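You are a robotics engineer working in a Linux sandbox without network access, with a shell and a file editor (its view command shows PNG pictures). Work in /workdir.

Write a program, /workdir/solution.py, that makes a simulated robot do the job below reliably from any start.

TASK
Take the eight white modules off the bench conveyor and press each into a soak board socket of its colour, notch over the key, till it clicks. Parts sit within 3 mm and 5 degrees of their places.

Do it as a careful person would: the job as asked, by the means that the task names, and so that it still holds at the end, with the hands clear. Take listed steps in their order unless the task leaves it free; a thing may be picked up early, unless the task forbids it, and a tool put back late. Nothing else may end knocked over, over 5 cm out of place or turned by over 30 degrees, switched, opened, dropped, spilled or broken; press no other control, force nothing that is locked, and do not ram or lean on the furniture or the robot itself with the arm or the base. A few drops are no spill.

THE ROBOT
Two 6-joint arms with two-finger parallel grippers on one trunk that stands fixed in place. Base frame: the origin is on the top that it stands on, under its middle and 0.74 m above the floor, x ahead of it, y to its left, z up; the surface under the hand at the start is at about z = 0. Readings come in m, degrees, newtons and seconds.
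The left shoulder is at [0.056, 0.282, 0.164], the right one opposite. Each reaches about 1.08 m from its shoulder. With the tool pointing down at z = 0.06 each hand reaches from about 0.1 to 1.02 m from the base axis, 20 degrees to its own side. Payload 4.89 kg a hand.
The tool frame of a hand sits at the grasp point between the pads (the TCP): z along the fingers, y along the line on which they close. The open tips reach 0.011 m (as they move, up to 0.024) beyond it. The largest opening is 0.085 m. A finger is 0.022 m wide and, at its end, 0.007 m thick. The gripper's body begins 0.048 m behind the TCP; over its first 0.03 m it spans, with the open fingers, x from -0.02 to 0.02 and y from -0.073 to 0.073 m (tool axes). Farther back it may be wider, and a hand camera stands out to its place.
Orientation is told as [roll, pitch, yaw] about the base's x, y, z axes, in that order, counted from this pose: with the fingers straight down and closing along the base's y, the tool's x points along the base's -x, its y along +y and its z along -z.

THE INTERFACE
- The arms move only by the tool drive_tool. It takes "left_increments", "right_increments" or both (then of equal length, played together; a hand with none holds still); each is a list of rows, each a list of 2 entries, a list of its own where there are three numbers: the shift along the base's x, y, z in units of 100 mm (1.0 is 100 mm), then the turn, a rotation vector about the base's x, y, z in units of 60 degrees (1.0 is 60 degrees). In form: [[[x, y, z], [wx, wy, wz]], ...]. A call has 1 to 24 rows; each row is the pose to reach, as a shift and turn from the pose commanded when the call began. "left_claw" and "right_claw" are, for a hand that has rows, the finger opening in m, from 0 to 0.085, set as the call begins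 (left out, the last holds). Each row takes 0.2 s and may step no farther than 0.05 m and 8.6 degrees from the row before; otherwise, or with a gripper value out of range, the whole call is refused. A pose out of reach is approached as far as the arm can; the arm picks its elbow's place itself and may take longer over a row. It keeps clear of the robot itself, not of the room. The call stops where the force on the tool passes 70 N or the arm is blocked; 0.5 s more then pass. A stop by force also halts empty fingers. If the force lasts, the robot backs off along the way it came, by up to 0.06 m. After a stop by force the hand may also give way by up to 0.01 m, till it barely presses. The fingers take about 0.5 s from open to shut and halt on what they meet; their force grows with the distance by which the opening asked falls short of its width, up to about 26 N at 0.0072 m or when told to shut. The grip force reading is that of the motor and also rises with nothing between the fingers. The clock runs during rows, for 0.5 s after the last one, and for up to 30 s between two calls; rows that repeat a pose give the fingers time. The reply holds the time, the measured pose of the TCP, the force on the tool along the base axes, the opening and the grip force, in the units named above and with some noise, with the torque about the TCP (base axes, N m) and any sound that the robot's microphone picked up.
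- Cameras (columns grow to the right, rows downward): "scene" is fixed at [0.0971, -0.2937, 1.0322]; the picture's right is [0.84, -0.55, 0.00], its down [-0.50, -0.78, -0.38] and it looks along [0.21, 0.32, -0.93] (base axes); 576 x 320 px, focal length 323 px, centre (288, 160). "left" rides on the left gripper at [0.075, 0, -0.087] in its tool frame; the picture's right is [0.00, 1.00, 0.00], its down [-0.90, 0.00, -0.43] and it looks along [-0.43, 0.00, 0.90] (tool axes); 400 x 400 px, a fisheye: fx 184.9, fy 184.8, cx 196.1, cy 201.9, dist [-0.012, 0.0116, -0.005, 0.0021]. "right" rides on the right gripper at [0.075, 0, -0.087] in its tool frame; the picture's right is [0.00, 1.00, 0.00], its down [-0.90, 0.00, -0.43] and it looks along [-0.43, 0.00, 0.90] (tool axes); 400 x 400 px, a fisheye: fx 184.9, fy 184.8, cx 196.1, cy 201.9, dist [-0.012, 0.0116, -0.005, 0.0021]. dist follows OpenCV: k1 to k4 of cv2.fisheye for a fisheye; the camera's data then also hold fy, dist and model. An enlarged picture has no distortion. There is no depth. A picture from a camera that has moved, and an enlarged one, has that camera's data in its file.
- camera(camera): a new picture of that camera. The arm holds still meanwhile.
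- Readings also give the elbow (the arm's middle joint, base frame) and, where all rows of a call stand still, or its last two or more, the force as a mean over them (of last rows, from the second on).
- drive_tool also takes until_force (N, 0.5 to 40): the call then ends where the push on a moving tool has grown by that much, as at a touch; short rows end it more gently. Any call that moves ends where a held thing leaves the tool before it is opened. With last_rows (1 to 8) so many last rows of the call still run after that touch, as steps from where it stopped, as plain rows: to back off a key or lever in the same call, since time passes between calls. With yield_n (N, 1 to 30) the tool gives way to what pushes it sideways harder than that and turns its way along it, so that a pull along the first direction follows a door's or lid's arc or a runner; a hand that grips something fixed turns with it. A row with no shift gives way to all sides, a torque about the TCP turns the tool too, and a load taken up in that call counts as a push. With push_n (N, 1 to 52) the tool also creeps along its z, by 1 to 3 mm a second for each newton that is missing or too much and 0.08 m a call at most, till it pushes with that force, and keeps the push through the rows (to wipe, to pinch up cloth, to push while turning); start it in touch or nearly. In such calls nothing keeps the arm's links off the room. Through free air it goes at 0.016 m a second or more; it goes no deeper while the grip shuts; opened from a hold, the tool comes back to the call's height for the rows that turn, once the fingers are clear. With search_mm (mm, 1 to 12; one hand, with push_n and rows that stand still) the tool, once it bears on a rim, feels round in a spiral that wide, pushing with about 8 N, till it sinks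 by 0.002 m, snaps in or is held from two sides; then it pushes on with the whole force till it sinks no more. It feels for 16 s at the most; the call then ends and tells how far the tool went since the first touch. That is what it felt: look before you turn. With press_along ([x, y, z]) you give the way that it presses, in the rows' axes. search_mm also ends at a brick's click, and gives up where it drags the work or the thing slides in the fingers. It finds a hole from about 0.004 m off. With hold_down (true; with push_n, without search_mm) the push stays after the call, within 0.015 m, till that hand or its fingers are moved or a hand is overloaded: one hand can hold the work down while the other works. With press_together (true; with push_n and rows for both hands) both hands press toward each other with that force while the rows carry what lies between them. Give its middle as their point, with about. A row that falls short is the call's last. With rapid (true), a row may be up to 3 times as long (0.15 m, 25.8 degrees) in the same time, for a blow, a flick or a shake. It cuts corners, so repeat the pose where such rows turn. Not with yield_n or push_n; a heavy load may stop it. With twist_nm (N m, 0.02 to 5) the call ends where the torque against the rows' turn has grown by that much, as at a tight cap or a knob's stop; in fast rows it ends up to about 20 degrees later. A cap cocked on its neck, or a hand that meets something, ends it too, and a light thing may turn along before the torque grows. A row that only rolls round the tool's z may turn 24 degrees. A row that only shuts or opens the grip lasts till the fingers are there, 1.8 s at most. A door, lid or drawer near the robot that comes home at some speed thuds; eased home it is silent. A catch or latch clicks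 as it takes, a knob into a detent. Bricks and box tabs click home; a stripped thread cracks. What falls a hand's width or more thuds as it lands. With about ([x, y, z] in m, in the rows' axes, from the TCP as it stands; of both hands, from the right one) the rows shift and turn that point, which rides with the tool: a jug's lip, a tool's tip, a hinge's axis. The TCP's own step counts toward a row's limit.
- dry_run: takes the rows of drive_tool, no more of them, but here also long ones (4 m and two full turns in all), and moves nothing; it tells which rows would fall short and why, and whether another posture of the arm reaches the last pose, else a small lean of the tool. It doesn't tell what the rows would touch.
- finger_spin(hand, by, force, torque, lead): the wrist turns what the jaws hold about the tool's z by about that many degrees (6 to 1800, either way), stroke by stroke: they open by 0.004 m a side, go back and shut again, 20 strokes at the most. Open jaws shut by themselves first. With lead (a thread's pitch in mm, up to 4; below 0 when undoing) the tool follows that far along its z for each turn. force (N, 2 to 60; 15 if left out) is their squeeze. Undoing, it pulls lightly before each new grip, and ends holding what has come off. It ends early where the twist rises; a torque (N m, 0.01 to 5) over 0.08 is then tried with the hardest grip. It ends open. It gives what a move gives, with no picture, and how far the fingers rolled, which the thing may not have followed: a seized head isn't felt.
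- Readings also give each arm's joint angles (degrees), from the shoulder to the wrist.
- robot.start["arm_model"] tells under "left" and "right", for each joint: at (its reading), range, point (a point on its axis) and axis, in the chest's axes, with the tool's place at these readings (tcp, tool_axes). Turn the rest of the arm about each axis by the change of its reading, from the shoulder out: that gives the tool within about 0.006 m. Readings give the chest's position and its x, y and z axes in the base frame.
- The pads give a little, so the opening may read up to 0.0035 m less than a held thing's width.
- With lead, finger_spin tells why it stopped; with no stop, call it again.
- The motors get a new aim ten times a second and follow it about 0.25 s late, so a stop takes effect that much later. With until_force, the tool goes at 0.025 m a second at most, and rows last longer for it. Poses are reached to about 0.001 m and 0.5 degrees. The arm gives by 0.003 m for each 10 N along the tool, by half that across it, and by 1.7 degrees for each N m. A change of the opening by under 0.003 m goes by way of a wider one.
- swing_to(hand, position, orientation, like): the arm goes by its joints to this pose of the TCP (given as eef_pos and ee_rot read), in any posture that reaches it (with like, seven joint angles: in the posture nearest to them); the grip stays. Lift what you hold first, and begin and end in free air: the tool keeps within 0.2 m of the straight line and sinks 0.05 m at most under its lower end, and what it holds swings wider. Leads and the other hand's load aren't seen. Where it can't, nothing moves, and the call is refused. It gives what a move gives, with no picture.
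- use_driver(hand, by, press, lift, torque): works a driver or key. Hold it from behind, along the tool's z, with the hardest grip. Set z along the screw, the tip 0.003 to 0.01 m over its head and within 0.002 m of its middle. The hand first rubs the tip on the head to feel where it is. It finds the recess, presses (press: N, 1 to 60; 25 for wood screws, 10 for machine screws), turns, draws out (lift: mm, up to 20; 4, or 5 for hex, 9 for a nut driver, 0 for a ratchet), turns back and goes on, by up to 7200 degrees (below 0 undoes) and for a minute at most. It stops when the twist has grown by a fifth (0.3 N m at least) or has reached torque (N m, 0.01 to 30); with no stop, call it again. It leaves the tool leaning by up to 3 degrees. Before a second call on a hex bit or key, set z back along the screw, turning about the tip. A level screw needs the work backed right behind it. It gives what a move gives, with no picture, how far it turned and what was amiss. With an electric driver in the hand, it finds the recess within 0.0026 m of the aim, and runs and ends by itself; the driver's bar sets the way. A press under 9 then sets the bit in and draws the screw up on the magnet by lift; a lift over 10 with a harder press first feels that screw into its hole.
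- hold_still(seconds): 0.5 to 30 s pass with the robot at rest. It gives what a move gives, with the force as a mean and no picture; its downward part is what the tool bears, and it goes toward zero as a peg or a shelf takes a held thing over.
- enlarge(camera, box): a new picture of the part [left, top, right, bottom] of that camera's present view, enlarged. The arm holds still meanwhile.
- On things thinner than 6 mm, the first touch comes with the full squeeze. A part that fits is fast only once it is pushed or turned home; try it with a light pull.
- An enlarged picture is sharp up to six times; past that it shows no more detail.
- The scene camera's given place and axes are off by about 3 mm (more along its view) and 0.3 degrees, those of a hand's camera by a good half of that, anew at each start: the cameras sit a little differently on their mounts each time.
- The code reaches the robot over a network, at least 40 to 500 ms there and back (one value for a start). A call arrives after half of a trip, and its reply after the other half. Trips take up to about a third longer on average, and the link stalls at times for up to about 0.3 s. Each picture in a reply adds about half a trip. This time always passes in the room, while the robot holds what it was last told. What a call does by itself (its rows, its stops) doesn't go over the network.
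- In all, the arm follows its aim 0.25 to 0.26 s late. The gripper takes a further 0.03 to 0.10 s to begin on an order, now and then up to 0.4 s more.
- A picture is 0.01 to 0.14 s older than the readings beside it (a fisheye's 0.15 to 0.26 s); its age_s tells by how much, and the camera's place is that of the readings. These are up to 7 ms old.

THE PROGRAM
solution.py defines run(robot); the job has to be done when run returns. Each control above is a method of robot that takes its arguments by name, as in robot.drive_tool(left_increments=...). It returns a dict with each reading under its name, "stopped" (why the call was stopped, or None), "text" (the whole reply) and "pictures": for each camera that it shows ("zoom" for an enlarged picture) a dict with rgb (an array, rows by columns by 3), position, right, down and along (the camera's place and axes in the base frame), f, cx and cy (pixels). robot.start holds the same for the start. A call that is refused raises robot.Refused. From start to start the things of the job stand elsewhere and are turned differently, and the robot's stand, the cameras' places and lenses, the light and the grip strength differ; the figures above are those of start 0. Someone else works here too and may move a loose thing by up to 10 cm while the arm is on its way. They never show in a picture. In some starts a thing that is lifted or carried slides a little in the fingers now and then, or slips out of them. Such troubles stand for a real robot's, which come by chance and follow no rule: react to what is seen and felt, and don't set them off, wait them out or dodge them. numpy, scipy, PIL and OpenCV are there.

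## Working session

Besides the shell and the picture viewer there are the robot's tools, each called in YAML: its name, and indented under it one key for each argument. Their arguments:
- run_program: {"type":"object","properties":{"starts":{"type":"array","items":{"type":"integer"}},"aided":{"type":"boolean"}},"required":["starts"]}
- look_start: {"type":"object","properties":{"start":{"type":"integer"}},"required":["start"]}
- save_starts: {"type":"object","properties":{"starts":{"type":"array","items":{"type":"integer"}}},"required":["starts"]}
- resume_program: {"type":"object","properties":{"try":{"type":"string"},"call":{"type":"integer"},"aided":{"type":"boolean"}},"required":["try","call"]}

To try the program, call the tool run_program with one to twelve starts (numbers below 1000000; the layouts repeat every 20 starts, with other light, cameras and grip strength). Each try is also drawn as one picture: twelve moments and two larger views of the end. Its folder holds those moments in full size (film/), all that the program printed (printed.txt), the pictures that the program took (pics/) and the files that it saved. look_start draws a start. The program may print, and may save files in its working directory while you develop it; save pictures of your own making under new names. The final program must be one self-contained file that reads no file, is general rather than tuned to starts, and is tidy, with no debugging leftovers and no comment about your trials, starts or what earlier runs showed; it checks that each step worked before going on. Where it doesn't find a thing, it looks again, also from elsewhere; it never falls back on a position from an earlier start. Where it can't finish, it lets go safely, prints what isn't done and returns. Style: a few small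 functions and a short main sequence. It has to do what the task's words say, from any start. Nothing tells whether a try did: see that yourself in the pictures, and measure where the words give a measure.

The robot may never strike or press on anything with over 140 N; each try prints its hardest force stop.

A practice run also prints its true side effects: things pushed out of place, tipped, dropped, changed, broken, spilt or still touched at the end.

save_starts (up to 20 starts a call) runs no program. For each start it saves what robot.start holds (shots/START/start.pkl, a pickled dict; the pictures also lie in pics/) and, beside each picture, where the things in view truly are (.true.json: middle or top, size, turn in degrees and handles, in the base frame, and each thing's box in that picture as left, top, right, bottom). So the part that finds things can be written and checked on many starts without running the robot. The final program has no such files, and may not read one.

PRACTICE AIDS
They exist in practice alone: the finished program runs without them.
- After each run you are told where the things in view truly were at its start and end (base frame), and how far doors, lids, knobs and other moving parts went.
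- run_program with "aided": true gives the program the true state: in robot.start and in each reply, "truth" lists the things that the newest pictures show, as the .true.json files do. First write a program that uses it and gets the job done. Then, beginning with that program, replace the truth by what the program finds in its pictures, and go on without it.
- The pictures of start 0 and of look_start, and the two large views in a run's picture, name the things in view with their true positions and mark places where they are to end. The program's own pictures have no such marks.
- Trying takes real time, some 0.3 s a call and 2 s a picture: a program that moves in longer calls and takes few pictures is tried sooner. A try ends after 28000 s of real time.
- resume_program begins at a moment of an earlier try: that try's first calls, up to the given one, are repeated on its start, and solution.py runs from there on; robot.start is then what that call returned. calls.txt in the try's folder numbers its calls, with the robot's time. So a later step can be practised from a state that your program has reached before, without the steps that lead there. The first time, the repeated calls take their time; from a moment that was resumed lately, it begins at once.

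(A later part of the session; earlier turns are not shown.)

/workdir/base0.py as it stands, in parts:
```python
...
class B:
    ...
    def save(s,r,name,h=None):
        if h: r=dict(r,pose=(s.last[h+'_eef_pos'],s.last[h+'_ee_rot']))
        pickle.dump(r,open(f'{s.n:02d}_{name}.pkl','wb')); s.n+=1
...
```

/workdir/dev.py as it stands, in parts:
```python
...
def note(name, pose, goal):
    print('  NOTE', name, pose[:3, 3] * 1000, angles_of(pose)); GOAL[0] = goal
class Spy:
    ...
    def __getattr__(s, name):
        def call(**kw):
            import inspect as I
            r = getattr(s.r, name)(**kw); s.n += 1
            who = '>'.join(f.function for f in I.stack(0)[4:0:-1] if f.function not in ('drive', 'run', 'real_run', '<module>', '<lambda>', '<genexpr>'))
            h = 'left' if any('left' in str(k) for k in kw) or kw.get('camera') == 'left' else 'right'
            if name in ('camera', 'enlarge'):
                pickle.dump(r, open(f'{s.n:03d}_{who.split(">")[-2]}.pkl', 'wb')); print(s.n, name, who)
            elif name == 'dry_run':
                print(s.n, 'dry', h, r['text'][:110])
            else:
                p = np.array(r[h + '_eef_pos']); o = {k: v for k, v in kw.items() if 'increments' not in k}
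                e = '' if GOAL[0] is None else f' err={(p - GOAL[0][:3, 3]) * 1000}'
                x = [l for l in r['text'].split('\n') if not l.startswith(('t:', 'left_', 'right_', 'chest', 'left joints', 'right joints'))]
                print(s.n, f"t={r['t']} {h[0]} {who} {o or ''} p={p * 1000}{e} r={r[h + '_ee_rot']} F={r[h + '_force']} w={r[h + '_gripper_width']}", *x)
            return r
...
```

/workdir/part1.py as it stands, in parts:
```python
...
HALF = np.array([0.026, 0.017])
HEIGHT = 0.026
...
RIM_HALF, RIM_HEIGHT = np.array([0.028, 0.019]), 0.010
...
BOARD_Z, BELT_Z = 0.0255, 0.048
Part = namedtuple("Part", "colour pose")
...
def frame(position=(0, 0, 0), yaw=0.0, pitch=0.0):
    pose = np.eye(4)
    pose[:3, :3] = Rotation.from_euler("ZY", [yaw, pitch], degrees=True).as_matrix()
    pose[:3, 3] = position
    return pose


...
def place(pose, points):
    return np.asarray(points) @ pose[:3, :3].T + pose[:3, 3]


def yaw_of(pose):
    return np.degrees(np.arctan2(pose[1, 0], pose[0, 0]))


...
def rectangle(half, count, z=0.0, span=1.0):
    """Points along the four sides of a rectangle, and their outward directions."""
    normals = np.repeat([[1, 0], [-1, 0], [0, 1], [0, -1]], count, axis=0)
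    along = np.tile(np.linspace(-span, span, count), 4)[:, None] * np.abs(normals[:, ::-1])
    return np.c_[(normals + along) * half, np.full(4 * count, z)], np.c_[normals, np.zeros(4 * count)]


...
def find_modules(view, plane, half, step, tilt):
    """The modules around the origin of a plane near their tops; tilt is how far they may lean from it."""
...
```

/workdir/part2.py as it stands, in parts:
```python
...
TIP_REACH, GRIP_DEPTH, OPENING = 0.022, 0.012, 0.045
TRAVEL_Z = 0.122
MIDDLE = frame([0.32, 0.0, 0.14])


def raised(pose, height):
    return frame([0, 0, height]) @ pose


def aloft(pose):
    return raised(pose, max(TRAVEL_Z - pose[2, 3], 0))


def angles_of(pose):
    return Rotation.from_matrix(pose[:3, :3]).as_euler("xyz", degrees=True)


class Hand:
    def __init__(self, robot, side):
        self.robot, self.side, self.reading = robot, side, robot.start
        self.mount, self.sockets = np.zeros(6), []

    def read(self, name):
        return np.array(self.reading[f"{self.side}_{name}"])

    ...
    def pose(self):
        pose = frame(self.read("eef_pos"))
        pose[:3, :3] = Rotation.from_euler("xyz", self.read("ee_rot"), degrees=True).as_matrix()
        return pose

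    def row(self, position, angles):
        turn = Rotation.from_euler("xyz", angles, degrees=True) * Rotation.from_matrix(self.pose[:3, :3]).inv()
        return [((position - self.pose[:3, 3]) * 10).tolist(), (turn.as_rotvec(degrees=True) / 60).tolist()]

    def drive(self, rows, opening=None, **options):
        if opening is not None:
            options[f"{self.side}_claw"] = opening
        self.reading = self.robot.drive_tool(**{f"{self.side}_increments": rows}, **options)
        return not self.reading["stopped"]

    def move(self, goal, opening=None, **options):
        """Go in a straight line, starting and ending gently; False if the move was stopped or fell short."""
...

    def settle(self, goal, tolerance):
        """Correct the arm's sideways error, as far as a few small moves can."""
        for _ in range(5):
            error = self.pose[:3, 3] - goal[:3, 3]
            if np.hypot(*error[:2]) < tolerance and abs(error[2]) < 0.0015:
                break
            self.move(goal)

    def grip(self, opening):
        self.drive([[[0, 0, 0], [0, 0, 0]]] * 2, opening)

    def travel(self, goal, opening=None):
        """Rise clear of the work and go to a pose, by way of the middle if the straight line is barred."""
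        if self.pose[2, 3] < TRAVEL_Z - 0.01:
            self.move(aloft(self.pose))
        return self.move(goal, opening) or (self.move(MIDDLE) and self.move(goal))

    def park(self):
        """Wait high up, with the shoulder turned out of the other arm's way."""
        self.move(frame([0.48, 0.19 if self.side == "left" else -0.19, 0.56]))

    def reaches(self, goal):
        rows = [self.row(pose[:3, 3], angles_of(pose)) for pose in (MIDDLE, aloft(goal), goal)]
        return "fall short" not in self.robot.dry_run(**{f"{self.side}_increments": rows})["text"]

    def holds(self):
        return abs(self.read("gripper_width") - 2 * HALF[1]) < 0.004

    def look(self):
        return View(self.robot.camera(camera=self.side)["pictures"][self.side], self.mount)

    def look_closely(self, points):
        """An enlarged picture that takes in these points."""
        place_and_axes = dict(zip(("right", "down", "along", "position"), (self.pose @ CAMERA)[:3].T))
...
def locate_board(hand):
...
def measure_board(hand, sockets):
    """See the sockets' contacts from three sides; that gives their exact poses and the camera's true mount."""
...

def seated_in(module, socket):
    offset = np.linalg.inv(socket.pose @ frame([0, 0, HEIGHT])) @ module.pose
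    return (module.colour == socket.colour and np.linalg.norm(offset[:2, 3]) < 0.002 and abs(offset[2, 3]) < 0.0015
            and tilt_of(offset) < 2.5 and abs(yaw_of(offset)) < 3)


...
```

View /workdir/v/a.png

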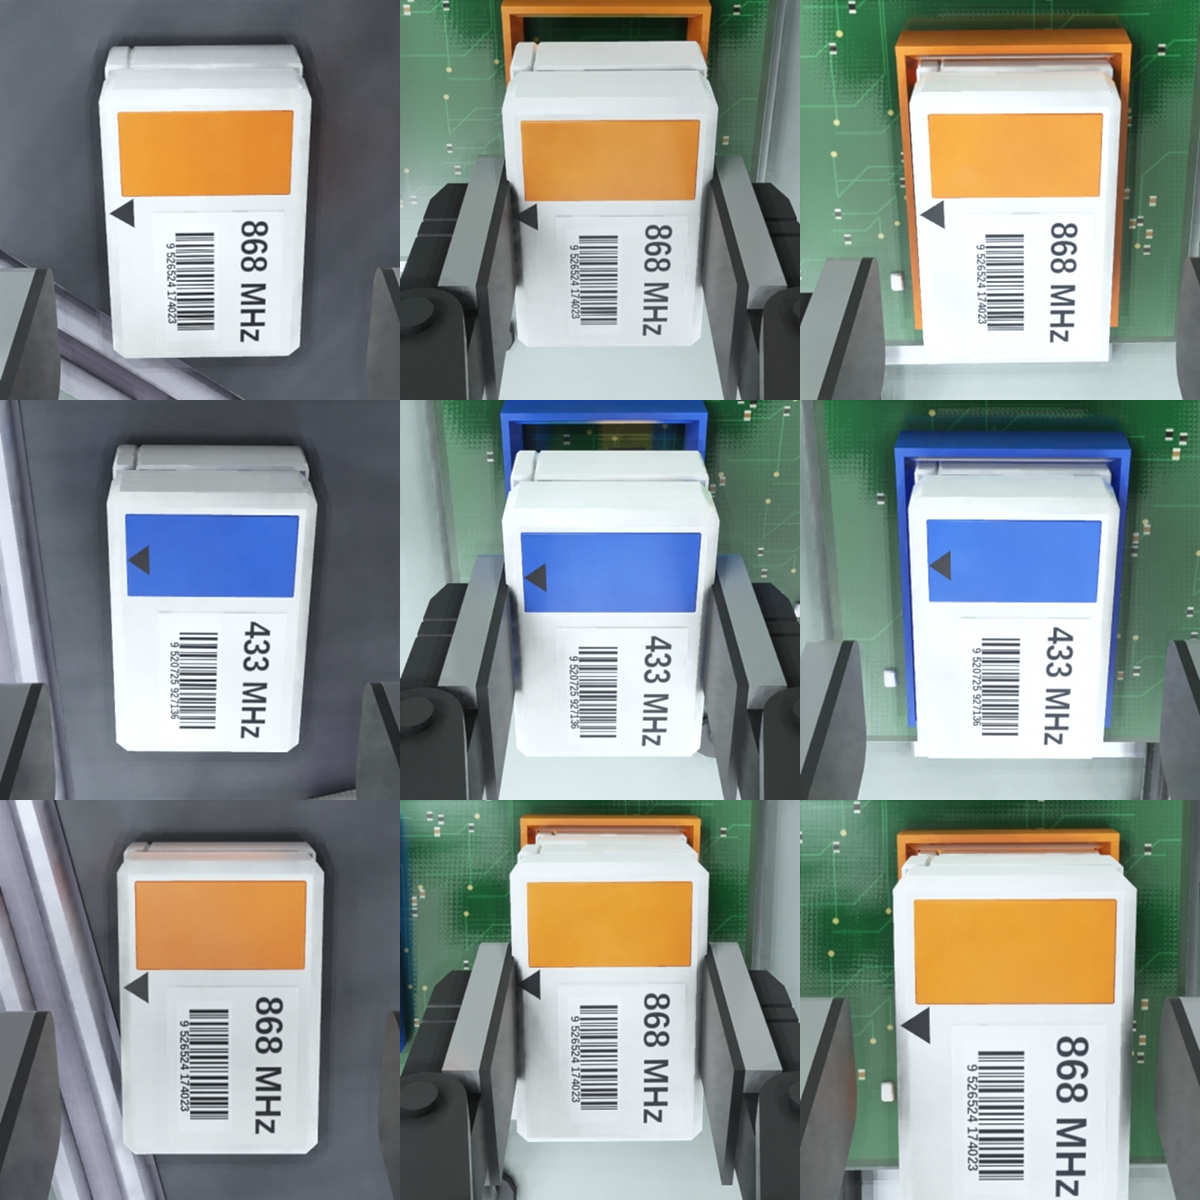

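```bash
cd /workdir && cp part2.py part2_old.py && python - <<'EOF'
s=open('part2.py').read()
head=s[:s.index('def seated_in')]
head=head.replace('''MIDDLE = frame([0.32, 0.0, 0.14])
''','''MIDDLE = frame([0.32, 0.0, 0.14])
STILL = [[0, 0, 0], [0, 0, 0]]
''')
head=head.replace('''        self.mount, self.sockets = np.zeros(6), []
''','''        self.mount, self.sockets, self.clicked = np.zeros(6), [], False
''')
head=head.replace('''        return not self.reading["stopped"]
''','''        self.clicked |= "snap" in self.reading["text"] or "click" in self.reading["text"]
        return not self.reading["stopped"] and "out of reach" not in self.reading["text"]
''')
a=head.index('    def settle'); b=head.index('    def holds')
head=head[:a]+'''    def settle(self, goal, tolerance):
        """Correct the arm's sideways error, as far as a few small moves can."""
        for _ in range(4):
            error = goal[:3, 3] - self.pose[:3, 3]
            if np.hypot(*error[:2]) < tolerance and abs(error[2]) < 0.002:
                break
            self.drive([[(8 * error).tolist(), [0, 0, 0]]])

    def grip(self, opening):
        self.drive([STILL] * 2, opening)

    def rise(self):
        return self.pose[2, 3] > TRAVEL_Z - 0.005 or self.move(aloft(self.pose))

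    def travel(self, goal, opening=None):
        """Rise clear of the work and go to a pose, by way of the middle if the straight line is barred."""
        self.rise()
        return (self.can_pass(goal) or self.move(MIDDLE)) and self.move(goal, opening)

    def park(self):
        """Wait high up, with the shoulder turned out of the other arm's way."""
        self.move(frame([0.48, 0.19 if self.side == "left" else -0.19, 0.56]))

    def can_pass(self, *poses):
        rows = [self.row(pose[:3, 3], angles_of(pose)) for pose in poses]
        return "fall short" not in self.robot.dry_run(**{f"{self.side}_increments": rows})["text"]

    def reaches(self, goal):
        """Whether the hand gets to a pose with a few millimetres to spare."""
        around = [frame([x, y, -0.004]) @ goal for x in (-0.005, 0.005) for y in (-0.005, 0.005)]
        return abs(yaw_of(goal)) < 165 and self.can_pass(MIDDLE, aloft(goal), *around)

'''+head[b:]
tail='''def seat_of(socket):
    return raised(socket.pose, HEIGHT)


def distance(pose, other):
    return np.linalg.norm(pose[:3, 3] - other[:3, 3])


def survey(hand, filled):
    """The modules that are still loose; the looking goes on until each empty socket has one."""
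    wanted, sightings, modules = len(hand.sockets) - len(filled), [], []
    for x, y, z in ((0.34, 0.09, 0.17), (0.34, 0.33, 0.17), (0.33, -0.12, 0.14), (0.34, -0.3, 0.14),
                    (0.27, -0.1, 0.15), (0.27, 0.15, 0.15), (0.37, 0.2, 0.14), (0.37, 0.0, 0.14)):
        hand.travel(frame([x, y, z]), 0.085)
        view = hand.look()
        for module in find_modules(view, frame([x - 0.05, y, BELT_Z + HEIGHT]), (0.2, 0.22), 0.001, 0.08):
            if 0.01 < module.pose[2, 3] < 0.11:
                sightings.append((distance(module.pose, view.pose), module))
        modules = []
        for _, module in sorted(sightings, key=lambda sighting: sighting[0]):
            known = [m.pose for m in modules] + [seat_of(hand.sockets[i]) for i in filled]
            if all(distance(module.pose, pose) > 0.02 for pose in known):
                modules.append(module)
        if len(modules) >= wanted:
            break
    return modules


def inspect(hand, module):
    """The exact pose of a module from an enlarged picture, or None if it isn't there."""
    corners = np.vstack([rectangle(HALF + 0.008, 2, z)[0] for z in (0, -HEIGHT)])
    view = hand.look_closely(place(module.pose, corners))
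    for found in find_modules(view, module.pose, (0.05, 0.04), 0.0004, 0.3):
        if found.colour == module.colour and distance(found.pose, module.pose) < 0.025:
            return found
    return None


# ---------------------------------------------------------------- picking and pressing

def grips(module, leans):
    """Ways to hold a module across its width, as the hand's pose in its frame, the best first."""
    for lean in leans:
        both = [frame([0, 0, -GRIP_DEPTH], turn, lean) @ frame([0, 0, TIP_REACH]) for turn in (0, 180)]
        yield from sorted(both, key=lambda grip: abs(yaw_of(module.pose @ grip)))


def finger_room(pose, others):
    """The smallest gap between the open fingers around a module's pose and other modules."""
    fingers = place(pose, rectangle([0.011, OPENING / 2 + 0.008], 5)[0])
    gaps = [np.abs(place(np.linalg.inv(other.pose), fingers)[:, :2]) - HALF for other in others]
    return min([gap.max(axis=1).min() for gap in gaps], default=1.0)


def without(modules, module):
    return [other for other in modules if other is not module]


def choose_job(hand, modules, filled, leans):
    """A module, a grip and a socket of its colour that this hand reaches; the socket is None if it reaches none."""
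    other_base = frame([0.06, -0.42 if hand.side == "left" else 0.42, 0])
    empty = sorted(set(range(8)) - filled, key=lambda i: distance(hand.sockets[i].pose, other_base))
    relay = None
    for module in sorted(modules, key=lambda m: -finger_room(m.pose, without(modules, m))):
        others = without(modules, module)
        if finger_room(module.pose, others) < 0.001:
            break
        for grip in grips(module, leans):
            if hand.reaches(module.pose @ grip):
                for i in empty:
                    seat = seat_of(hand.sockets[i])
                    free = all(distance(other.pose, seat) > 0.06 for other in others)
                    if hand.sockets[i].colour == module.colour and free and hand.reaches(seat @ grip):
                        return module, grip, i
                relay = relay or (module, grip, None)
    return relay


def pick(hand, module, grip):
    if not hand.travel(aloft(module.pose @ grip), OPENING):
        return False
    module = inspect(hand, module)
    if module is None:
        return False
    goal = module.pose @ grip
    note('pick', module.pose, goal)
    hand.move(raised(goal, GRIP_DEPTH + 0.008))
    hand.settle(raised(goal, GRIP_DEPTH + 0.008), 0.0015)
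    if not hand.move(goal, until_force=6):
        return False
    hand.settle(goal, 0.0015)
    hand.grip(0)
    return hand.holds() and hand.rise() and hand.holds()


def let_go(hand):
    hand.drive([[[0, 0, 0.003 * hand.read("force")[2]], [0, 0, 0]]])
    hand.grip(OPENING)
    hand.rise()


def insert(hand, socket, grip):
    seat = seat_of(socket)
    hand.clicked = False
    if not (hand.travel(aloft(seat @ grip)) and hand.holds()):
        return False
    for _ in range(3):
        if not (hand.move(raised(seat @ grip, RIM_HEIGHT + 0.01), until_force=8) and hand.holds()):
            return False
        module = inspect(hand, Part(socket.colour, hand.pose @ np.linalg.inv(grip)))
        if module is None:
            return False
        grip = np.linalg.inv(module.pose) @ hand.pose
        note('grip', grip, seat @ grip)
        hand.move(raised(seat @ grip, RIM_HEIGHT + 0.003))
        hand.settle(raised(seat @ grip, RIM_HEIGHT + 0.002), 0.0006)
        hand.drive([STILL] * 4, push_n=20, search_mm=3, press_along=[0, 0, -1])
        if hand.clicked:
            let_go(hand)
            module = inspect(hand, Part(socket.colour, seat))
            note('seated', np.linalg.inv(seat) @ module.pose if module else np.eye(4) , None)
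            return True
        hand.move(raised(hand.pose, RIM_HEIGHT + 0.01))
    return False


def set_down(hand, grip, spots, others):
    """Put the held module on a free place of the belt where one has lain before."""
    for spot in sorted(spots, key=lambda pose: distance(pose, MIDDLE)):
        for turn in (0, 180):
            goal = spot @ frame(yaw=turn) @ grip
            if all(distance(spot, other.pose) > 0.06 for other in others) and hand.reaches(goal):
                hand.travel(aloft(goal))
                hand.move(raised(goal, -0.006), until_force=4)
                return let_go(hand)


def take_turn(hand, filled, spots, leans):
    modules, mishaps = survey(hand, filled), 0
    print('survey', [(m.colour, (m.pose[:3, 3] * 1000).round().tolist(), round(yaw_of(m.pose))) for m in modules])
    while mishaps < 3 and (job := choose_job(hand, modules, filled, leans)):
        module, grip, i = job
        print('job', module.colour, i)
        modules = without(modules, module)
        if pick(hand, module, grip):
            if abs(module.pose[2, 3] - BELT_Z - HEIGHT) < 0.006:
                spots.append(frame([*module.pose[:2, 3], BELT_Z + HEIGHT], yaw_of(module.pose)))
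            if i is not None and insert(hand, hand.sockets[i], grip):
                filled.add(i)
                continue
        if hand.holds():
            set_down(hand, grip, spots, modules)
        else:
            let_go(hand)
        if i is not None:
            print('MISHAP')
            modules, mishaps = survey(hand, filled), mishaps + 1
            print('survey', [(m.colour, (m.pose[:3, 3] * 1000).round().tolist(), round(yaw_of(m.pose))) for m in modules])


def run(robot):
    right, left = Hand(robot, "right"), Hand(robot, "left")
    for hand in (left, right):
        hand.move(raised(hand.pose, 0.1))
        hand.park()
    filled, spots, sockets = set(), [], []
    for hand, leans in [(left, [0]), (right, [0, 15, -15]), (left, [0, 15, -15]), (right, [0, 15, -15])]:
        hand.move(MIDDLE)
        sockets = sockets or locate_board(hand)
        if hand.sockets or measure_board(hand, sockets):
            print('board', hand.mount * 1000, hand.sockets[0].pose[:3, 3] * 1000, yaw_of(hand.sockets[0].pose))
            take_turn(hand, filled, spots, leans)
        hand.travel(MIDDLE)
        hand.park()
        if len(filled) == 8:
            break
    print('filled', filled)
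'''
open('part2.py','w').write(head+tail)
d=open('dev.py').read()
d=d.replace("print(s.n, 'dry', h, r['text'][:110])","('fall' in r['text']) and print(s.n, 'dry', h, r['text'][26:100])")
d=d.replace("pickle.dump(r, open(","pickle.dump({k: v for k, v in r.items()}, open(")
open('dev.py','w').write(d)
EOF
cat part1.py part2.py dev.py > solution.py; python -c "import solution"
```

```text
(no output)
```

run_program:
  starts: [0]

```text
start 0: the program ran to its end; ended at 518 s after 382 calls; force stops 0; side effects: none; picture: runs/008_start0/film.png
truly, at the start (base frame, m): plug-in module middle [0.33, 0.1, 0.062], turned 1.0 degrees; plug-in module middle [0.263, 0.266, 0.061], turned -20.0 degrees; plug-in module middle [0.27, 0.035, 0.061], turned -166.0 degrees; plug-in module middle [0.312, 0.353, 0.061], turned 38.0 degrees; plug-in module middle [0.345, 0.037, 0.063], turned -33.0 degrees; plug-in module middle [0.241, 0.371, 0.061], turned -104.0 degrees; plug-in module middle [0.283, 0.201, 0.061], turned -15.0 degrees; plug-in module middle [0.252, 0.112, 0.061], turned -93.0 degrees; leaflet middle [0.558, -0.008, 0.133], turned -70.0 degrees
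truly, at the end (base frame, m): plug-in module middle [0.316, -0.145, 0.051], turned -126.0 degrees; plug-in module middle [0.321, -0.213, 0.039], turned -90.0 degrees; plug-in module middle [0.249, -0.139, 0.039], turned -90.0 degrees; plug-in module middle [0.321, -0.361, 0.039], turned -90.0 degrees; plug-in module middle [0.321, -0.287, 0.039], turned -90.0 degrees; plug-in module middle [0.241, 0.371, 0.061], turned -104.0 degrees; plug-in module middle [0.249, -0.287, 0.039], turned -90.0 degrees; plug-in module middle [0.249, -0.361, 0.039], turned -90.0 degrees
6 at its end (1 is at the shoulder); sho
345 dry left : row 3, 4, 5, 6 (row 3: the arm would meet the robot's body; short by 0.0
346 dry left : row 2, 3, 4, 5, 6 (row 2: joint 6 at its end (1 is at the shoulder); sho
348 t=452.8 l travel>move  p=[320.5   0.  139.7] r=[0.0, 0.2, 0.2] F=[-0.2, 0.1, 0.8] w=0.0447
349 t=457.2 l park>move  p=[480.9 191.3 559.6] r=[0.2, -0.3, 0.2] F=[0.1, 0.1, -0.1] w=0.0447
350 t=461.7 r move  p=[319.1   0.1 139.4] r=[0.0, 0.2, 0.0] F=[-0.3, -0.2, 0.3] w=0.0851
352 t=464.6 r measure_board>travel>move  p=[ 333.6 -247.8  146.3] r=[-0.1, 19.7, -0.2] F=[-0.9, 0.5, -0.3] w=0.0851
353 enlarge measure_board>look_closely
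354 enlarge measure_board>look_closely
356 t=471.2 r measure_board>travel>move  p=[ 284.1 -248.1  144.7] r=[0.2, 0.1, 90.0] F=[-0.1, -0.8, 0.0] w=0.0851
357 enlarge measure_board>look_closely
358 enlarge measure_board>look_closely
360 t=477.7 r measure_board>travel>move  p=[ 283.1 -248.7  145.6] r=[0.0, 0.0, -22.9] F=[0.1, 0.1, 0.5] w=0.0851
361 t=481.2 r measure_board>travel>move  p=[ 283.8 -249.1  145.9] r=[-0.1, 0.0, -90.3] F=[-0.8, 0.6, -0.1] w=0.0851
362 enlarge measure_board>look_closely
363 enlarge measure_board>look_closely
365 t=487.7 r measure_board>travel>move  p=[ 332.9 -246.3  114.4] r=[0.1, 19.9, 0.2] F=[-0.2, -0.8, 1.1] w=0.0851
366 enlarge measure_board>look_closely
367 enlarge measure_board>look_closely
368 t=489.7 r travel>rise>move  p=[ 332.1 -247.3  122.3] r=[0.2, 19.9, 0.2] F=[-0.5, 0.6, -0.5] w=0.0851
370 t=495.4 r measure_board>travel>move  p=[ 283.7 -247.5  115.9] r=[-0.3, 0.3, 90.2] F=[-0.9, -0.7, 0.2] w=0.0851
371 enlarge measure_board>look_closely
372 enlarge measure_board>look_closely
373 t=497.4 r travel>rise>move  p=[ 283.5 -247.6  120.9] r=[-0.3, 0.4, 90.2] F=[0.6, -0.7, 0.6] w=0.0851
374 dry right t: row 1 (row 1: joint 6 at its end (1 is at the shoulder); short by 0.003
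375 t=502.2 r measure_board>travel>move  p=[321.4  -1.3 141. ] r=[0.0, -0.3, 0.0] F=[0.5, 0.0, 1.3] w=0.0851
376 t=506.6 r measure_board>travel>move  p=[ 283.7 -247.6  115.6] r=[0.1, 0.2, -90.1] F=[0.1, 0.8, 0.9] w=0.0851
377 enlarge measure_board>look_closely
378 enlarge measure_board>look_closely
379 t=508.7 r travel>rise>move  p=[ 282.8 -248.   121.4] r=[0.1, 0.2, -90.1] F=[-1.1, -0.6, 0.1] w=0.0851
381 t=513.5 r travel>move  p=[319.4   0.6 139.7] r=[-0.1, 0.0, -0.1] F=[0.5, 0.1, -0.4] w=0.0851
382 t=517.9 r park>move  p=[ 481.7 -189.5  560.2] r=[0.0, 0.0, -0.2] F=[-0.3, -0.9, -0.2] w=0.0851
filled {0, 1, 2, 3, 5, 6}
```

```bash
cd /workdir && cat > lg.sh <<'EOF'
#!/bin/bash
# lg.sh run from to
sed -n "${2:-1},${3:-999}p" runs/$1*/printed.txt | sed -e "s/'//g" -e 's/  */ /g' -e 's/travel>//; s/>move//; s/take_turn>//' -e 's/the force on the tool changed by as much as was asked; the commanded pose now lies on the row.s line/UF/' | cut -c1-${4:-330}
EOF
chmod +x lg.sh; ./lg.sh 008 | grep -v -e measure_board -e ' dry ' -e enlarge -e 'rise' | grep -e push_n -e NOTE -e survey -e job -e MISH -e heard -e stopped -e let_go | head -120
```

```text
22 t=40.0 l survey {left_claw: 0.085} p=[340.6 89. 169.5] r=[0.0, 0.2, -0.3] F=[0.0, 0.6, -0.1] w=0.0853
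23 camera survey>look
25 t=43.9 l survey {left_claw: 0.085} p=[340.3 329. 171. ] r=[0.3, 0.0, 0.1] F=[0.2, -0.3, 0.6] w=0.0853
26 camera survey>look
survey [(blue, [251.0, 113.0, 73.0], -93), (purple, [270.0, 35.0, 73.0], -166), (orange, [311.0, 354.0, 73.0], 38), (orange, [240.0, 373.0, 72.0], -104), (green, [329.0, 100.0, 74.0], 1), (blue, [262.0, 266.0, 73.0], -19), (purple, [344.0, 37.0, 74.0], -34), (green, [282.0, 202.0, 74.0], -15)]
job orange 1
 NOTE pick [311.67 354.13 73.57] [ 0.08 -0.16 38.09]
 NOTE grip [ 1.6 -0.33 10.06] [0.15 0.2 0.15]
42 t=69.8 l insert {push_n: 20, search_mm: 3, press_along: [0, 0, -1]} p=[ 321.1 -361.5 61.5] err=[0.56 0.16 0.04] r=[0.0, 0.1, -90.0] F=[0.2, 0.9, 0.2] w=0.034 the left tool went since the first touch: [0.0002, 0.0, -0.0064] heard: snap stopped in row 4 (left hand): it sank and bears again, or is held from two sides; the comman
43 t=70.9 l insert>let_go p=[ 321.1 -361.5 61.5] err=[0.56 0.16 0.04] r=[-0.1, 0.1, -90.0] F=[-1.4, 1.1, 0.4] w=0.034
44 t=72.3 l insert>let_go>grip {left_claw: 0.045} p=[ 321.1 -361.5 60.7] err=[ 0.56 0.16 -0.76] r=[-0.1, 0.1, -90.0] F=[1.3, -1.0, -0.5] w=0.0447
 NOTE seated [-0.06 -0.01 0.26] [-0.27 -0.07 -0.13]
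job blue 0
 NOTE pick [252.14 112.77 73.56] [ -0.12 -0.18 -92.95]
 NOTE grip [ 0.23 -0.2 13.69] [ 0.14 -0.37 -0.04]
70 t=104.0 l insert {push_n: 20, search_mm: 3, press_along: [0, 0, -1]} p=[ 248.8 -360.3 65.1] err=[0.21 0.14 0.01] r=[-0.1, -0.5, -90.3] F=[-0.3, 1.0, 0.5] w=0.0339 the left tool went since the first touch: [0.0001, -0.0001, -0.006] heard: snap stopped in row 4 (left hand): it sank and bears again, or is held from two sides; th
71 t=105.0 l insert>let_go p=[ 248.8 -360.3 65.1] err=[0.21 0.14 0.01] r=[0.0, -0.5, -90.3] F=[-0.9, 1.1, 1.2] w=0.0339
72 t=106.5 l insert>let_go>grip {left_claw: 0.045} p=[ 248.8 -360.3 65.1] err=[0.21 0.14 0.01] r=[0.0, -0.5, -90.3] F=[-0.5, -0.5, 0.6] w=0.0448
 NOTE seated [-0.28 0.2 0.06] [-0.42 0.12 -0.27]
job purple 3
 NOTE pick [344.67 38.28 75.5 ] [ 1.45 -2.71 -33.3 ]
 NOTE grip [-1.38 0. 12.6 ] [ 0.11 -1.08 0. ]
94 t=132.2 l insert {push_n: 20, search_mm: 3, press_along: [0, 0, -1]} p=[ 321.1 -284.8 63.8] err=[ 0.33 -0.22 -0.19] r=[0.1, -1.4, -90.4] F=[-0.4, 1.4, 0.1] w=0.0341 the left tool went since the first touch: [-0.0002, 0.0003, -0.0062] heard: snap stopped in row 4 (left hand): it sank and bears again, or is held from two sides;
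95 t=133.3 l insert>let_go p=[ 321.1 -284.8 63.8] err=[ 0.33 -0.22 -0.19] r=[0.1, -1.4, -90.4] F=[-0.7, -0.4, 0.2] w=0.0341
96 t=134.7 l insert>let_go>grip {left_claw: 0.045} p=[ 321.1 -284.8 63.8] err=[ 0.33 -0.22 -0.19] r=[0.0, -1.4, -90.4] F=[0.3, -0.3, 0.2] w=0.045
 NOTE seated [-0.17 0.2 0.85] [-0.22 0.18 -0.43]
job green 2
 NOTE pick [329.8 101.07 74.71] [-0.14 -2.55 0.69]
113 t=154.0 l insert p=[ 251.2 -272.1 121. ] err=[ -78.15 -373.19 36.3 ] r=[0.2, 0.3, -87.5] F=[-0.4, -0.7, 0.1] w=0.0001 stopped in row 18 (left hand): the held thing left the tool; the commanded pose is now the measured one
114 t=155.1 l let_go p=[ 251.3 -272.1 121.1] err=[ -78.05 -373.19 36.4 ] r=[0.2, 0.3, -87.5] F=[0.0, 0.3, -0.6] w=0.0001
115 t=156.7 l let_go>grip {left_claw: 0.045} p=[ 251.3 -272. 121.1] err=[ -78.05 -373.09 36.4 ] r=[0.2, 0.3, -87.5] F=[0.7, 0.3, -0.3] w=0.0453
MISHAP
117 t=161.3 l survey {left_claw: 0.085} p=[340.1 88.6 169.8] err=[ 10.75 -12.49 85.1 ] r=[0.1, -0.2, 0.3] F=[0.5, 0.4, 0.4] w=0.0852
118 camera survey>look
120 t=164.9 l survey {left_claw: 0.085} p=[339.6 330.7 170.8] err=[ 10.25 229.61 86.1 ] r=[-0.3, 0.2, -0.3] F=[-0.4, -0.2, 0.1] w=0.0852
121 camera survey>look
123 t=170.1 l survey {left_claw: 0.085} p=[ 330.5 -120.4 139.7] err=[ 1.15 -221.49 55. ] r=[0.3, 0.0, 0.3] F=[0.6, -1.2, 0.5] w=0.0852
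124 camera survey>look
126 t=173.4 l survey {left_claw: 0.085} p=[ 340.8 -299.4 141. ] err=[ 11.45 -400.49 56.3 ] r=[-0.1, -0.1, -0.2] F=[0.0, -0.2, 0.1] w=0.0852
127 camera survey>look
129 t=176.8 l survey {left_claw: 0.085} p=[267.8 -98. 149. ] err=[ -61.55 -199.09 64.3 ] r=[-0.3, -0.2, -0.1] F=[0.0, -0.1, -0.3] w=0.0852
130 camera survey>look
survey [(purple, [270.0, 35.0, 73.0], -166), (orange, [240.0, 373.0, 71.0], -104), (blue, [262.0, 266.0, 73.0], -19), (green, [282.0, 202.0, 73.0], -15), (purple, [332.0, -304.0, 35.0], -91), (orange, [330.0, -380.0, 38.0], -89)]
job purple 6
 NOTE pick [270.15 36.27 73.5 ] [ -0.02 0.12 -166.27]
 NOTE grip [ 1.42 0.68 11.16] [ -0.08 -0.44 179.9 ]
146 t=200.2 l insert {push_n: 20, search_mm: 3, press_along: [0, 0, -1]} p=[ 249. -139.2 62.5] err=[-0.18 0.26 -0.06] r=[-0.1, -0.6, 89.9] F=[0.2, 0.0, 1.5] w=0.0341 the left tool went since the first touch: [0.0001, -0.0001, -0.0063] heard: snap stopped in row 4 (left hand): it sank and bears again, or is held from two sides; t
147 t=201.2 l insert>let_go p=[ 249. -139.2 62.5] err=[-0.18 0.26 -0.06] r=[-0.1, -0.6, 89.9] F=[0.2, 0.2, -3.3] w=0.0341
148 t=202.7 l insert>let_go>grip {left_claw: 0.045} p=[ 249. -139.3 63.2] err=[-0.18 0.16 0.64] r=[-0.1, -0.6, 89.9] F=[-0.8, 0.1, -0.2] w=0.045
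 NOTE seated [ 0.2 -0.05 0.79] [ 0.16 -0.53 -0.03]
job orange 4
161 t=217.3 l let_go p=[ 331.3 -377.9 119.5] r=[1.2, -2.8, -88.9] F=[0.8, -0.4, -0.1] w=0.045
162 t=218.6 l let_go>grip {left_claw: 0.045} p=[ 331.3 -377.9 119.8] r=[1.2, -2.8, -88.9] F=[-0.1, 0.7, -0.3] w=0.045
MISHAP
164 t=223.3 l survey {left_claw: 0.085} p=[339.9 89.2 170.8] r=[-0.1, 0.0, 0.2] F=[-0.5, -0.5, -0.1] w=0.0846
165 camera survey>look
167 t=227.1 l survey {left_claw: 0.085} p=[339.5 330.3 170.1] r=[-0.2, 0.0, 0.1] F=[-0.9, 0.3, 0.9] w=0.0846
168 camera survey>look
170 t=232.4 l survey {left_claw: 0.085} p=[ 329.9 -118. 139.2] r=[0.4, 0.0, -0.1] F=[-0.1, 0.4, -0.1] w=0.0846
171 camera survey>look
173 t=235.9 l survey {left_claw: 0.085} p=[ 341.3 -301.4 141.2] r=[0.0, -0.1, -0.1] F=[0.8, -0.2, 0.2] w=0.0846
174 camera survey>look
176 t=239.5 l survey {left_claw: 0.085} p=[ 269.4 -102.1 150.6] r=[-0.2, -0.2, -0.1] F=[0.4, -0.5, 0.4] w=0.0846
177 camera survey>look
survey [(orange, [240.0, 373.0, 72.0], -104), (blue, [262.0, 266.0, 73.0], -20), (green, [282.0, 202.0, 74.0], -15), (purple, [332.0, -303.0, 34.0], -92), (orange, [334.0, -386.0, 33.0], -90)]
job orange 4
187 t=248.9 l let_go p=[ 332.7 -384. 120.9] r=[-0.7, 4.4, 90.0] F=[0.3, 0.2, 0.2] w=0.0446
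188 t=250.2 l let_go>grip {left_claw: 0.045} p=[ 332.7 -383.9 120.7] r=[-0.7, 4.4, 90.0] F=[-0.1, -0.5, 0.1] w=0.0446
MISHAP
190 t=255.1 l survey {left_claw: 0.085} p=[341.2 90.9 171.2] r=[0.0, -0.2, 0.0] F=[-0.6, -0.1, -0.3] w=0.0848
191 camera survey>look
193 t=258.8 l survey {left_claw: 0.085} p=[338.6 329.4 168.2] r=[-0.3, 0.2, 0.0] F=[1.1, 0.4, -0.3] w=0.0848
194 camera survey>look
196 t=264.2 l survey {left_claw: 0.085} p=[ 330.1 -121. 140.6] r=[0.2, -0.2, 0.1] F=[-0.9, 1.0, 0.3] w=0.0848
197 camera survey>look
199 t=267.5 l survey {left_claw: 0.085} p=[ 339.9 -302. 141.6] r=[0.2, 0.1, 0.1] F=[0.3, 0.7, 0.1] w=0.0848
200 camera survey>look
202 t=271.1 l survey {left_claw: 0.085} p=[270.2 -97.4 148.5] r=[-0.1, 0.1, -0.4] F=[0.2, -0.4, -0.1] w=0.0848
203 camera survey>look
survey [(orange, [240.0, 373.0, 72.0], -104), (blue, [262.0, 266.0, 73.0], -19), (green, [282.0, 202.0, 74.0], -15), (purple, [331.0, -303.0, 36.0], -92), (orange, [331.0, -382.0, 37.0], -89)]
242 t=344.8 l survey {left_claw: 0.085} p=[341.2 89.9 170.8] r=[0.0, 0.2, 0.0] F=[0.2, -0.3, -0.1] w=0.0848
243 camera survey>look
245 t=348.4 l survey {left_claw: 0.085} p=[339.1 328.9 170. ] r=[-0.1, -0.2, 0.0] F=[0.3, -0.1, -0.4] w=0.0848
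246 camera survey>look
248 t=353.7 l survey {left_claw: 0.085} p=[ 331. -120.5 140. ] r=[0.2, 0.1, 0.0] F=[-0.5, 0.3, 0.0] w=0.0848
249 camera survey>look
251 t=357.0 l survey {left_claw: 0.085} p=[ 339.9 -300.6 139.1] r=[0.3, 0.1, 0.0] F=[0.9, 0.5, 0.2] w=0.0848
252 camera survey>look
254 t=360.5 l survey {left_claw: 0.085} p=[271. -97.5 151.2] r=[-0.4, 0.0, 0.0] F=[-0.2, -0.1, -1.0] w=0.0848
255 camera survey>look
survey [(orange, [240.0, 373.0, 72.0], -104), (blue, [262.0, 266.0, 73.0], -20), (green, [283.0, 202.0, 74.0], -15), (purple, [329.0, -300.0, 39.0], -92)]
job blue 5
 NOTE pick [263.12 267.35 73.36] [ -0.05 -0.19 -19.76]
 NOTE grip [ 0.23 -0.14 9.44] [ 0.57 -0.06 0.23]
283 t=389.7 l insert {push_n: 20, search_mm: 3, press_along: [0, 0, -1]} p=[ 320.8 -212.7 61. ] err=[ 0.33 -0.53 0.17] r=[0.6, -0.1, -90.1] F=[-0.2, 1.4, 1.0] w=0.0343 the left tool went since the first touch: [0.0002, 0.0, -0.0059] heard: snap stopped in row 4 (left hand): it sank and bears again, or is held from two sides; the
284 t=390.7 l insert>let_go p=[ 320.8 -212.7 61. ] err=[ 0.33 -0.53 0.17] r=[0.6, -0.1, -90.1] F=[0.2, -0.7, 0.6] w=0.0343
285 t=392.2 l insert>let_go>grip {left_claw: 0.045} p=[ 320.8 -212.7 61. ] err=[ 0.33 -0.53 0.17] r=[0.6, -0.1, -90.1] F=[0.2, -1.1, 0.8] w=0.0446
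 NOTE seated [0.01 0.27 0.43] [-0.26 0.11 -0.31]
job green 2
 NOTE pick [283.56 202.64 73.59] [ -0.14 -0.15 -15.26]
 NOTE grip [-0.32 -0.17 10.52] [ 0.1 -0.32 0.04]
318 t=425.7 l insert {push_n: 20, search_mm: 3, press_along: [0, 0, -1]} p=[ 249.1 -285.9 62.2] err=[ 0.56 -0.09 0.29] r=[-0.3, -0.4, -90.0] F=[0.1, -0.1, 0.9] w=0.0338 the left tool went since the first touch: [0.0001, 0.0001, -0.0058] heard: snap stopped in row 4 (left hand): it sank and bears again, or is held from two sides;
319 t=426.7 l insert>let_go p=[ 249.1 -285.9 62.2] err=[ 0.56 -0.09 0.29] r=[-0.3, -0.4, -90.0] F=[-0.5, 0.3, -0.1] w=0.0338
320 t=428.2 l insert>let_go>grip {left_claw: 0.045} p=[ 249.1 -285.9 62.1] err=[ 0.56 -0.09 0.19] r=[-0.3, -0.4, -90.0] F=[-0.8, 0.0, 0.3] w=0.0447
 NOTE seated [-0.09 0.41 0.23] [-0.39 0.02 -0.08]
job purple None
339 t=444.7 l let_go p=[ 329.6 -298.5 121.6] r=[-1.3, 4.5, 88.5] F=[-0.2, 0.6, -0.2] w=0.0447
340 t=445.9 l let_go>grip {left_claw: 0.045} p=[ 329.6 -298.5 121.6] r=[-1.3, 4.5, 88.5] F=[-0.7, -0.7, -0.8] w=0.0447
```

View /workdir/runs/008_start0/film.png

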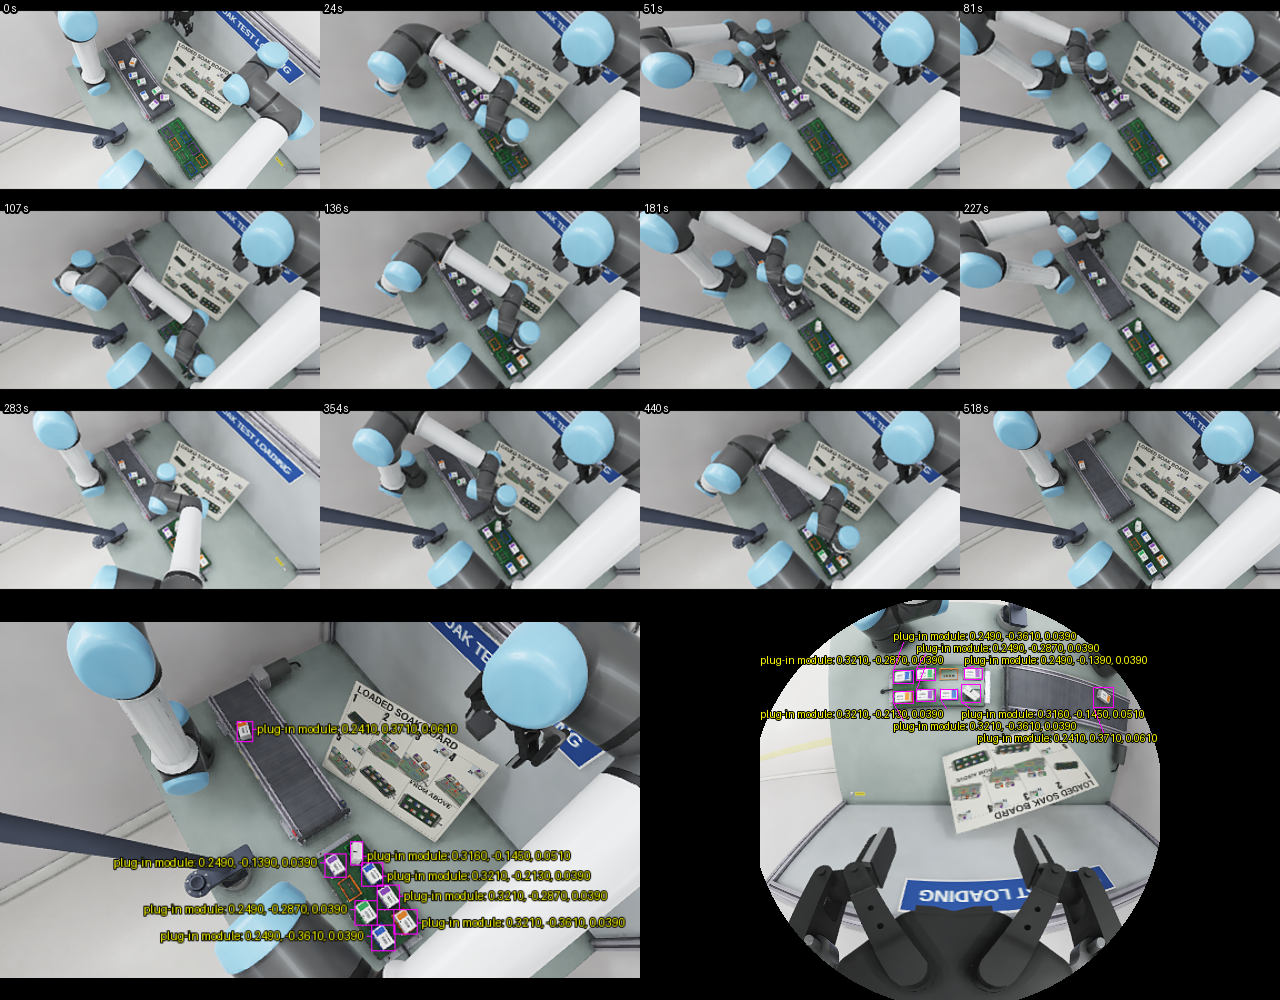

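```bash
cd /workdir && ./lg.sh 008 | grep -E '^(10[5-9]|11[0-3]) ' ; cat > pk.py <<'EOF'
import pickle,sys,glob
from PIL import Image
def pic(run,n):
    f=glob.glob(f'runs/{run}*/{int(n):03d}_*.pkl')[0]
    return list(pickle.load(open(f,'rb'))['pictures'].values())[0]
if __name__=='__main__':
    run,cols,sc=sys.argv[1],int(sys.argv[2]),float(sys.argv[3])
    ims=[Image.fromarray(pic(run,n)['rgb']) for n in sys.argv[4:]]
    ims=[i.resize((int(i.width*sc),int(i.height*sc)),Image.BICUBIC) for i in ims]
    w=max(i.width for i in ims);h=max(i.height for i in ims)
    M=Image.new('RGB',(w*cols,h*((len(ims)+cols-1)//cols)))
    for k,i in enumerate(ims): M.paste(i,((k%cols)*w,(k//cols)*h))
    M.save('v/a.png')
EOF
ls runs/008*/ | tr '\n' ' '; python pk.py 008 3 1.2 124 127 130 354 358 363
```

```text
106 t=143.5 l pick {left_claw: 0.045} p=[328.7 97.1 120.2] r=[-1.1, -2.1, 0.5] F=[-0.7, -0.4, 0.3] w=0.045
107 enlarge pick>inspect>look_closely
108 t=145.1 l pick p=[329. 101.9 105.8] err=[-0.35 0.81 21.1 ] r=[0.1, -2.4, 1.0] F=[-0.7, -0.1, -0.2] w=0.045
109 t=146.7 l pick {until_force: 6} p=[329.6 100.3 85.2] err=[ 0.25 -0.79 0.5 ] r=[0.1, -2.4, 0.5] F=[-0.5, -0.9, 0.5] w=0.045
110 t=148.2 l pick>grip {left_claw: 0} p=[329.7 100.4 85.5] err=[ 0.35 -0.69 0.8 ] r=[0.1, -2.5, 0.5] F=[-0.6, 0.5, 0.4] w=0.0338
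111 t=149.4 l pick>rise p=[329.2 100.6 123.4] err=[-0.15 -0.49 38.7 ] r=[0.0, -2.6, 0.5] F=[-0.3, -0.3, -0.4] w=0.0338
113 t=154.0 l insert p=[ 251.2 -272.1 121. ] err=[ -78.15 -373.19 36.3 ] r=[0.2, 0.3, -87.5] F=[-0.4, -0.7, 0.1] w=0.0001 stopped in row 18 (left hand): the held thing left the tool; the commanded pose is now the measured one
007_locate_board.pkl 010_measure_board.pkl 011_measure_board.pkl 014_measure_board.pkl 015_measure_board.pkl 019_measure_board.pkl 020_measure_board.pkl 023_survey.pkl 026_survey.pkl 031_inspect.pkl 040_inspect.pkl 046_inspect.pkl 056_inspect.pkl 064_inspect.pkl 074_inspect.pkl 084_inspect.pkl 092_inspect.pkl 098_inspect.pkl 107_inspect.pkl 118_survey.pkl 121_survey.pkl 124_survey.pkl 127_survey.pkl 130_survey.pkl 135_inspect.pkl 143_inspect.pkl 150_inspect.pkl 160_inspect.pkl 165_survey.pkl 168_survey.pkl 171_survey.pkl 174_survey.pkl 177_survey.pkl 186_inspect.pkl 191_survey.pkl 194_survey.pkl 197_survey.pkl 200_survey.pkl 203_survey.pkl 210_measure_board.pkl 211_measure_board.pkl 214_measure_board.pkl 215_measure_board.pkl 219_measure_board.pkl 220_measure_board.pkl 223_measure_board.pkl 224_measure_board.pkl 228_measure_board.pkl 229_measure_board.pkl 234_measure_board.pkl 235_measure_board.pkl 243_survey.pkl 246_survey.pkl 249_survey.pkl 252_survey.pkl 255_survey.pkl 272_inspect.pkl 280_inspect.pkl 287_inspect.pkl 304_inspect.pkl 312_inspect.pkl 322_inspect.pkl 338_inspect.pkl 353_measure_board.pkl 354_measure_board.pkl 357_measure_board.pkl 358_measure_board.pkl 362_measure_board.pkl 363_measure_board.pkl 366_measure_board.pkl 367_measure_board.pkl 371_measure_board.pkl 372_measure_board.pkl 377_measure_board.pkl 378_measure_board.pkl calls.txt film film.png pics printed.txt solution.py 
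```

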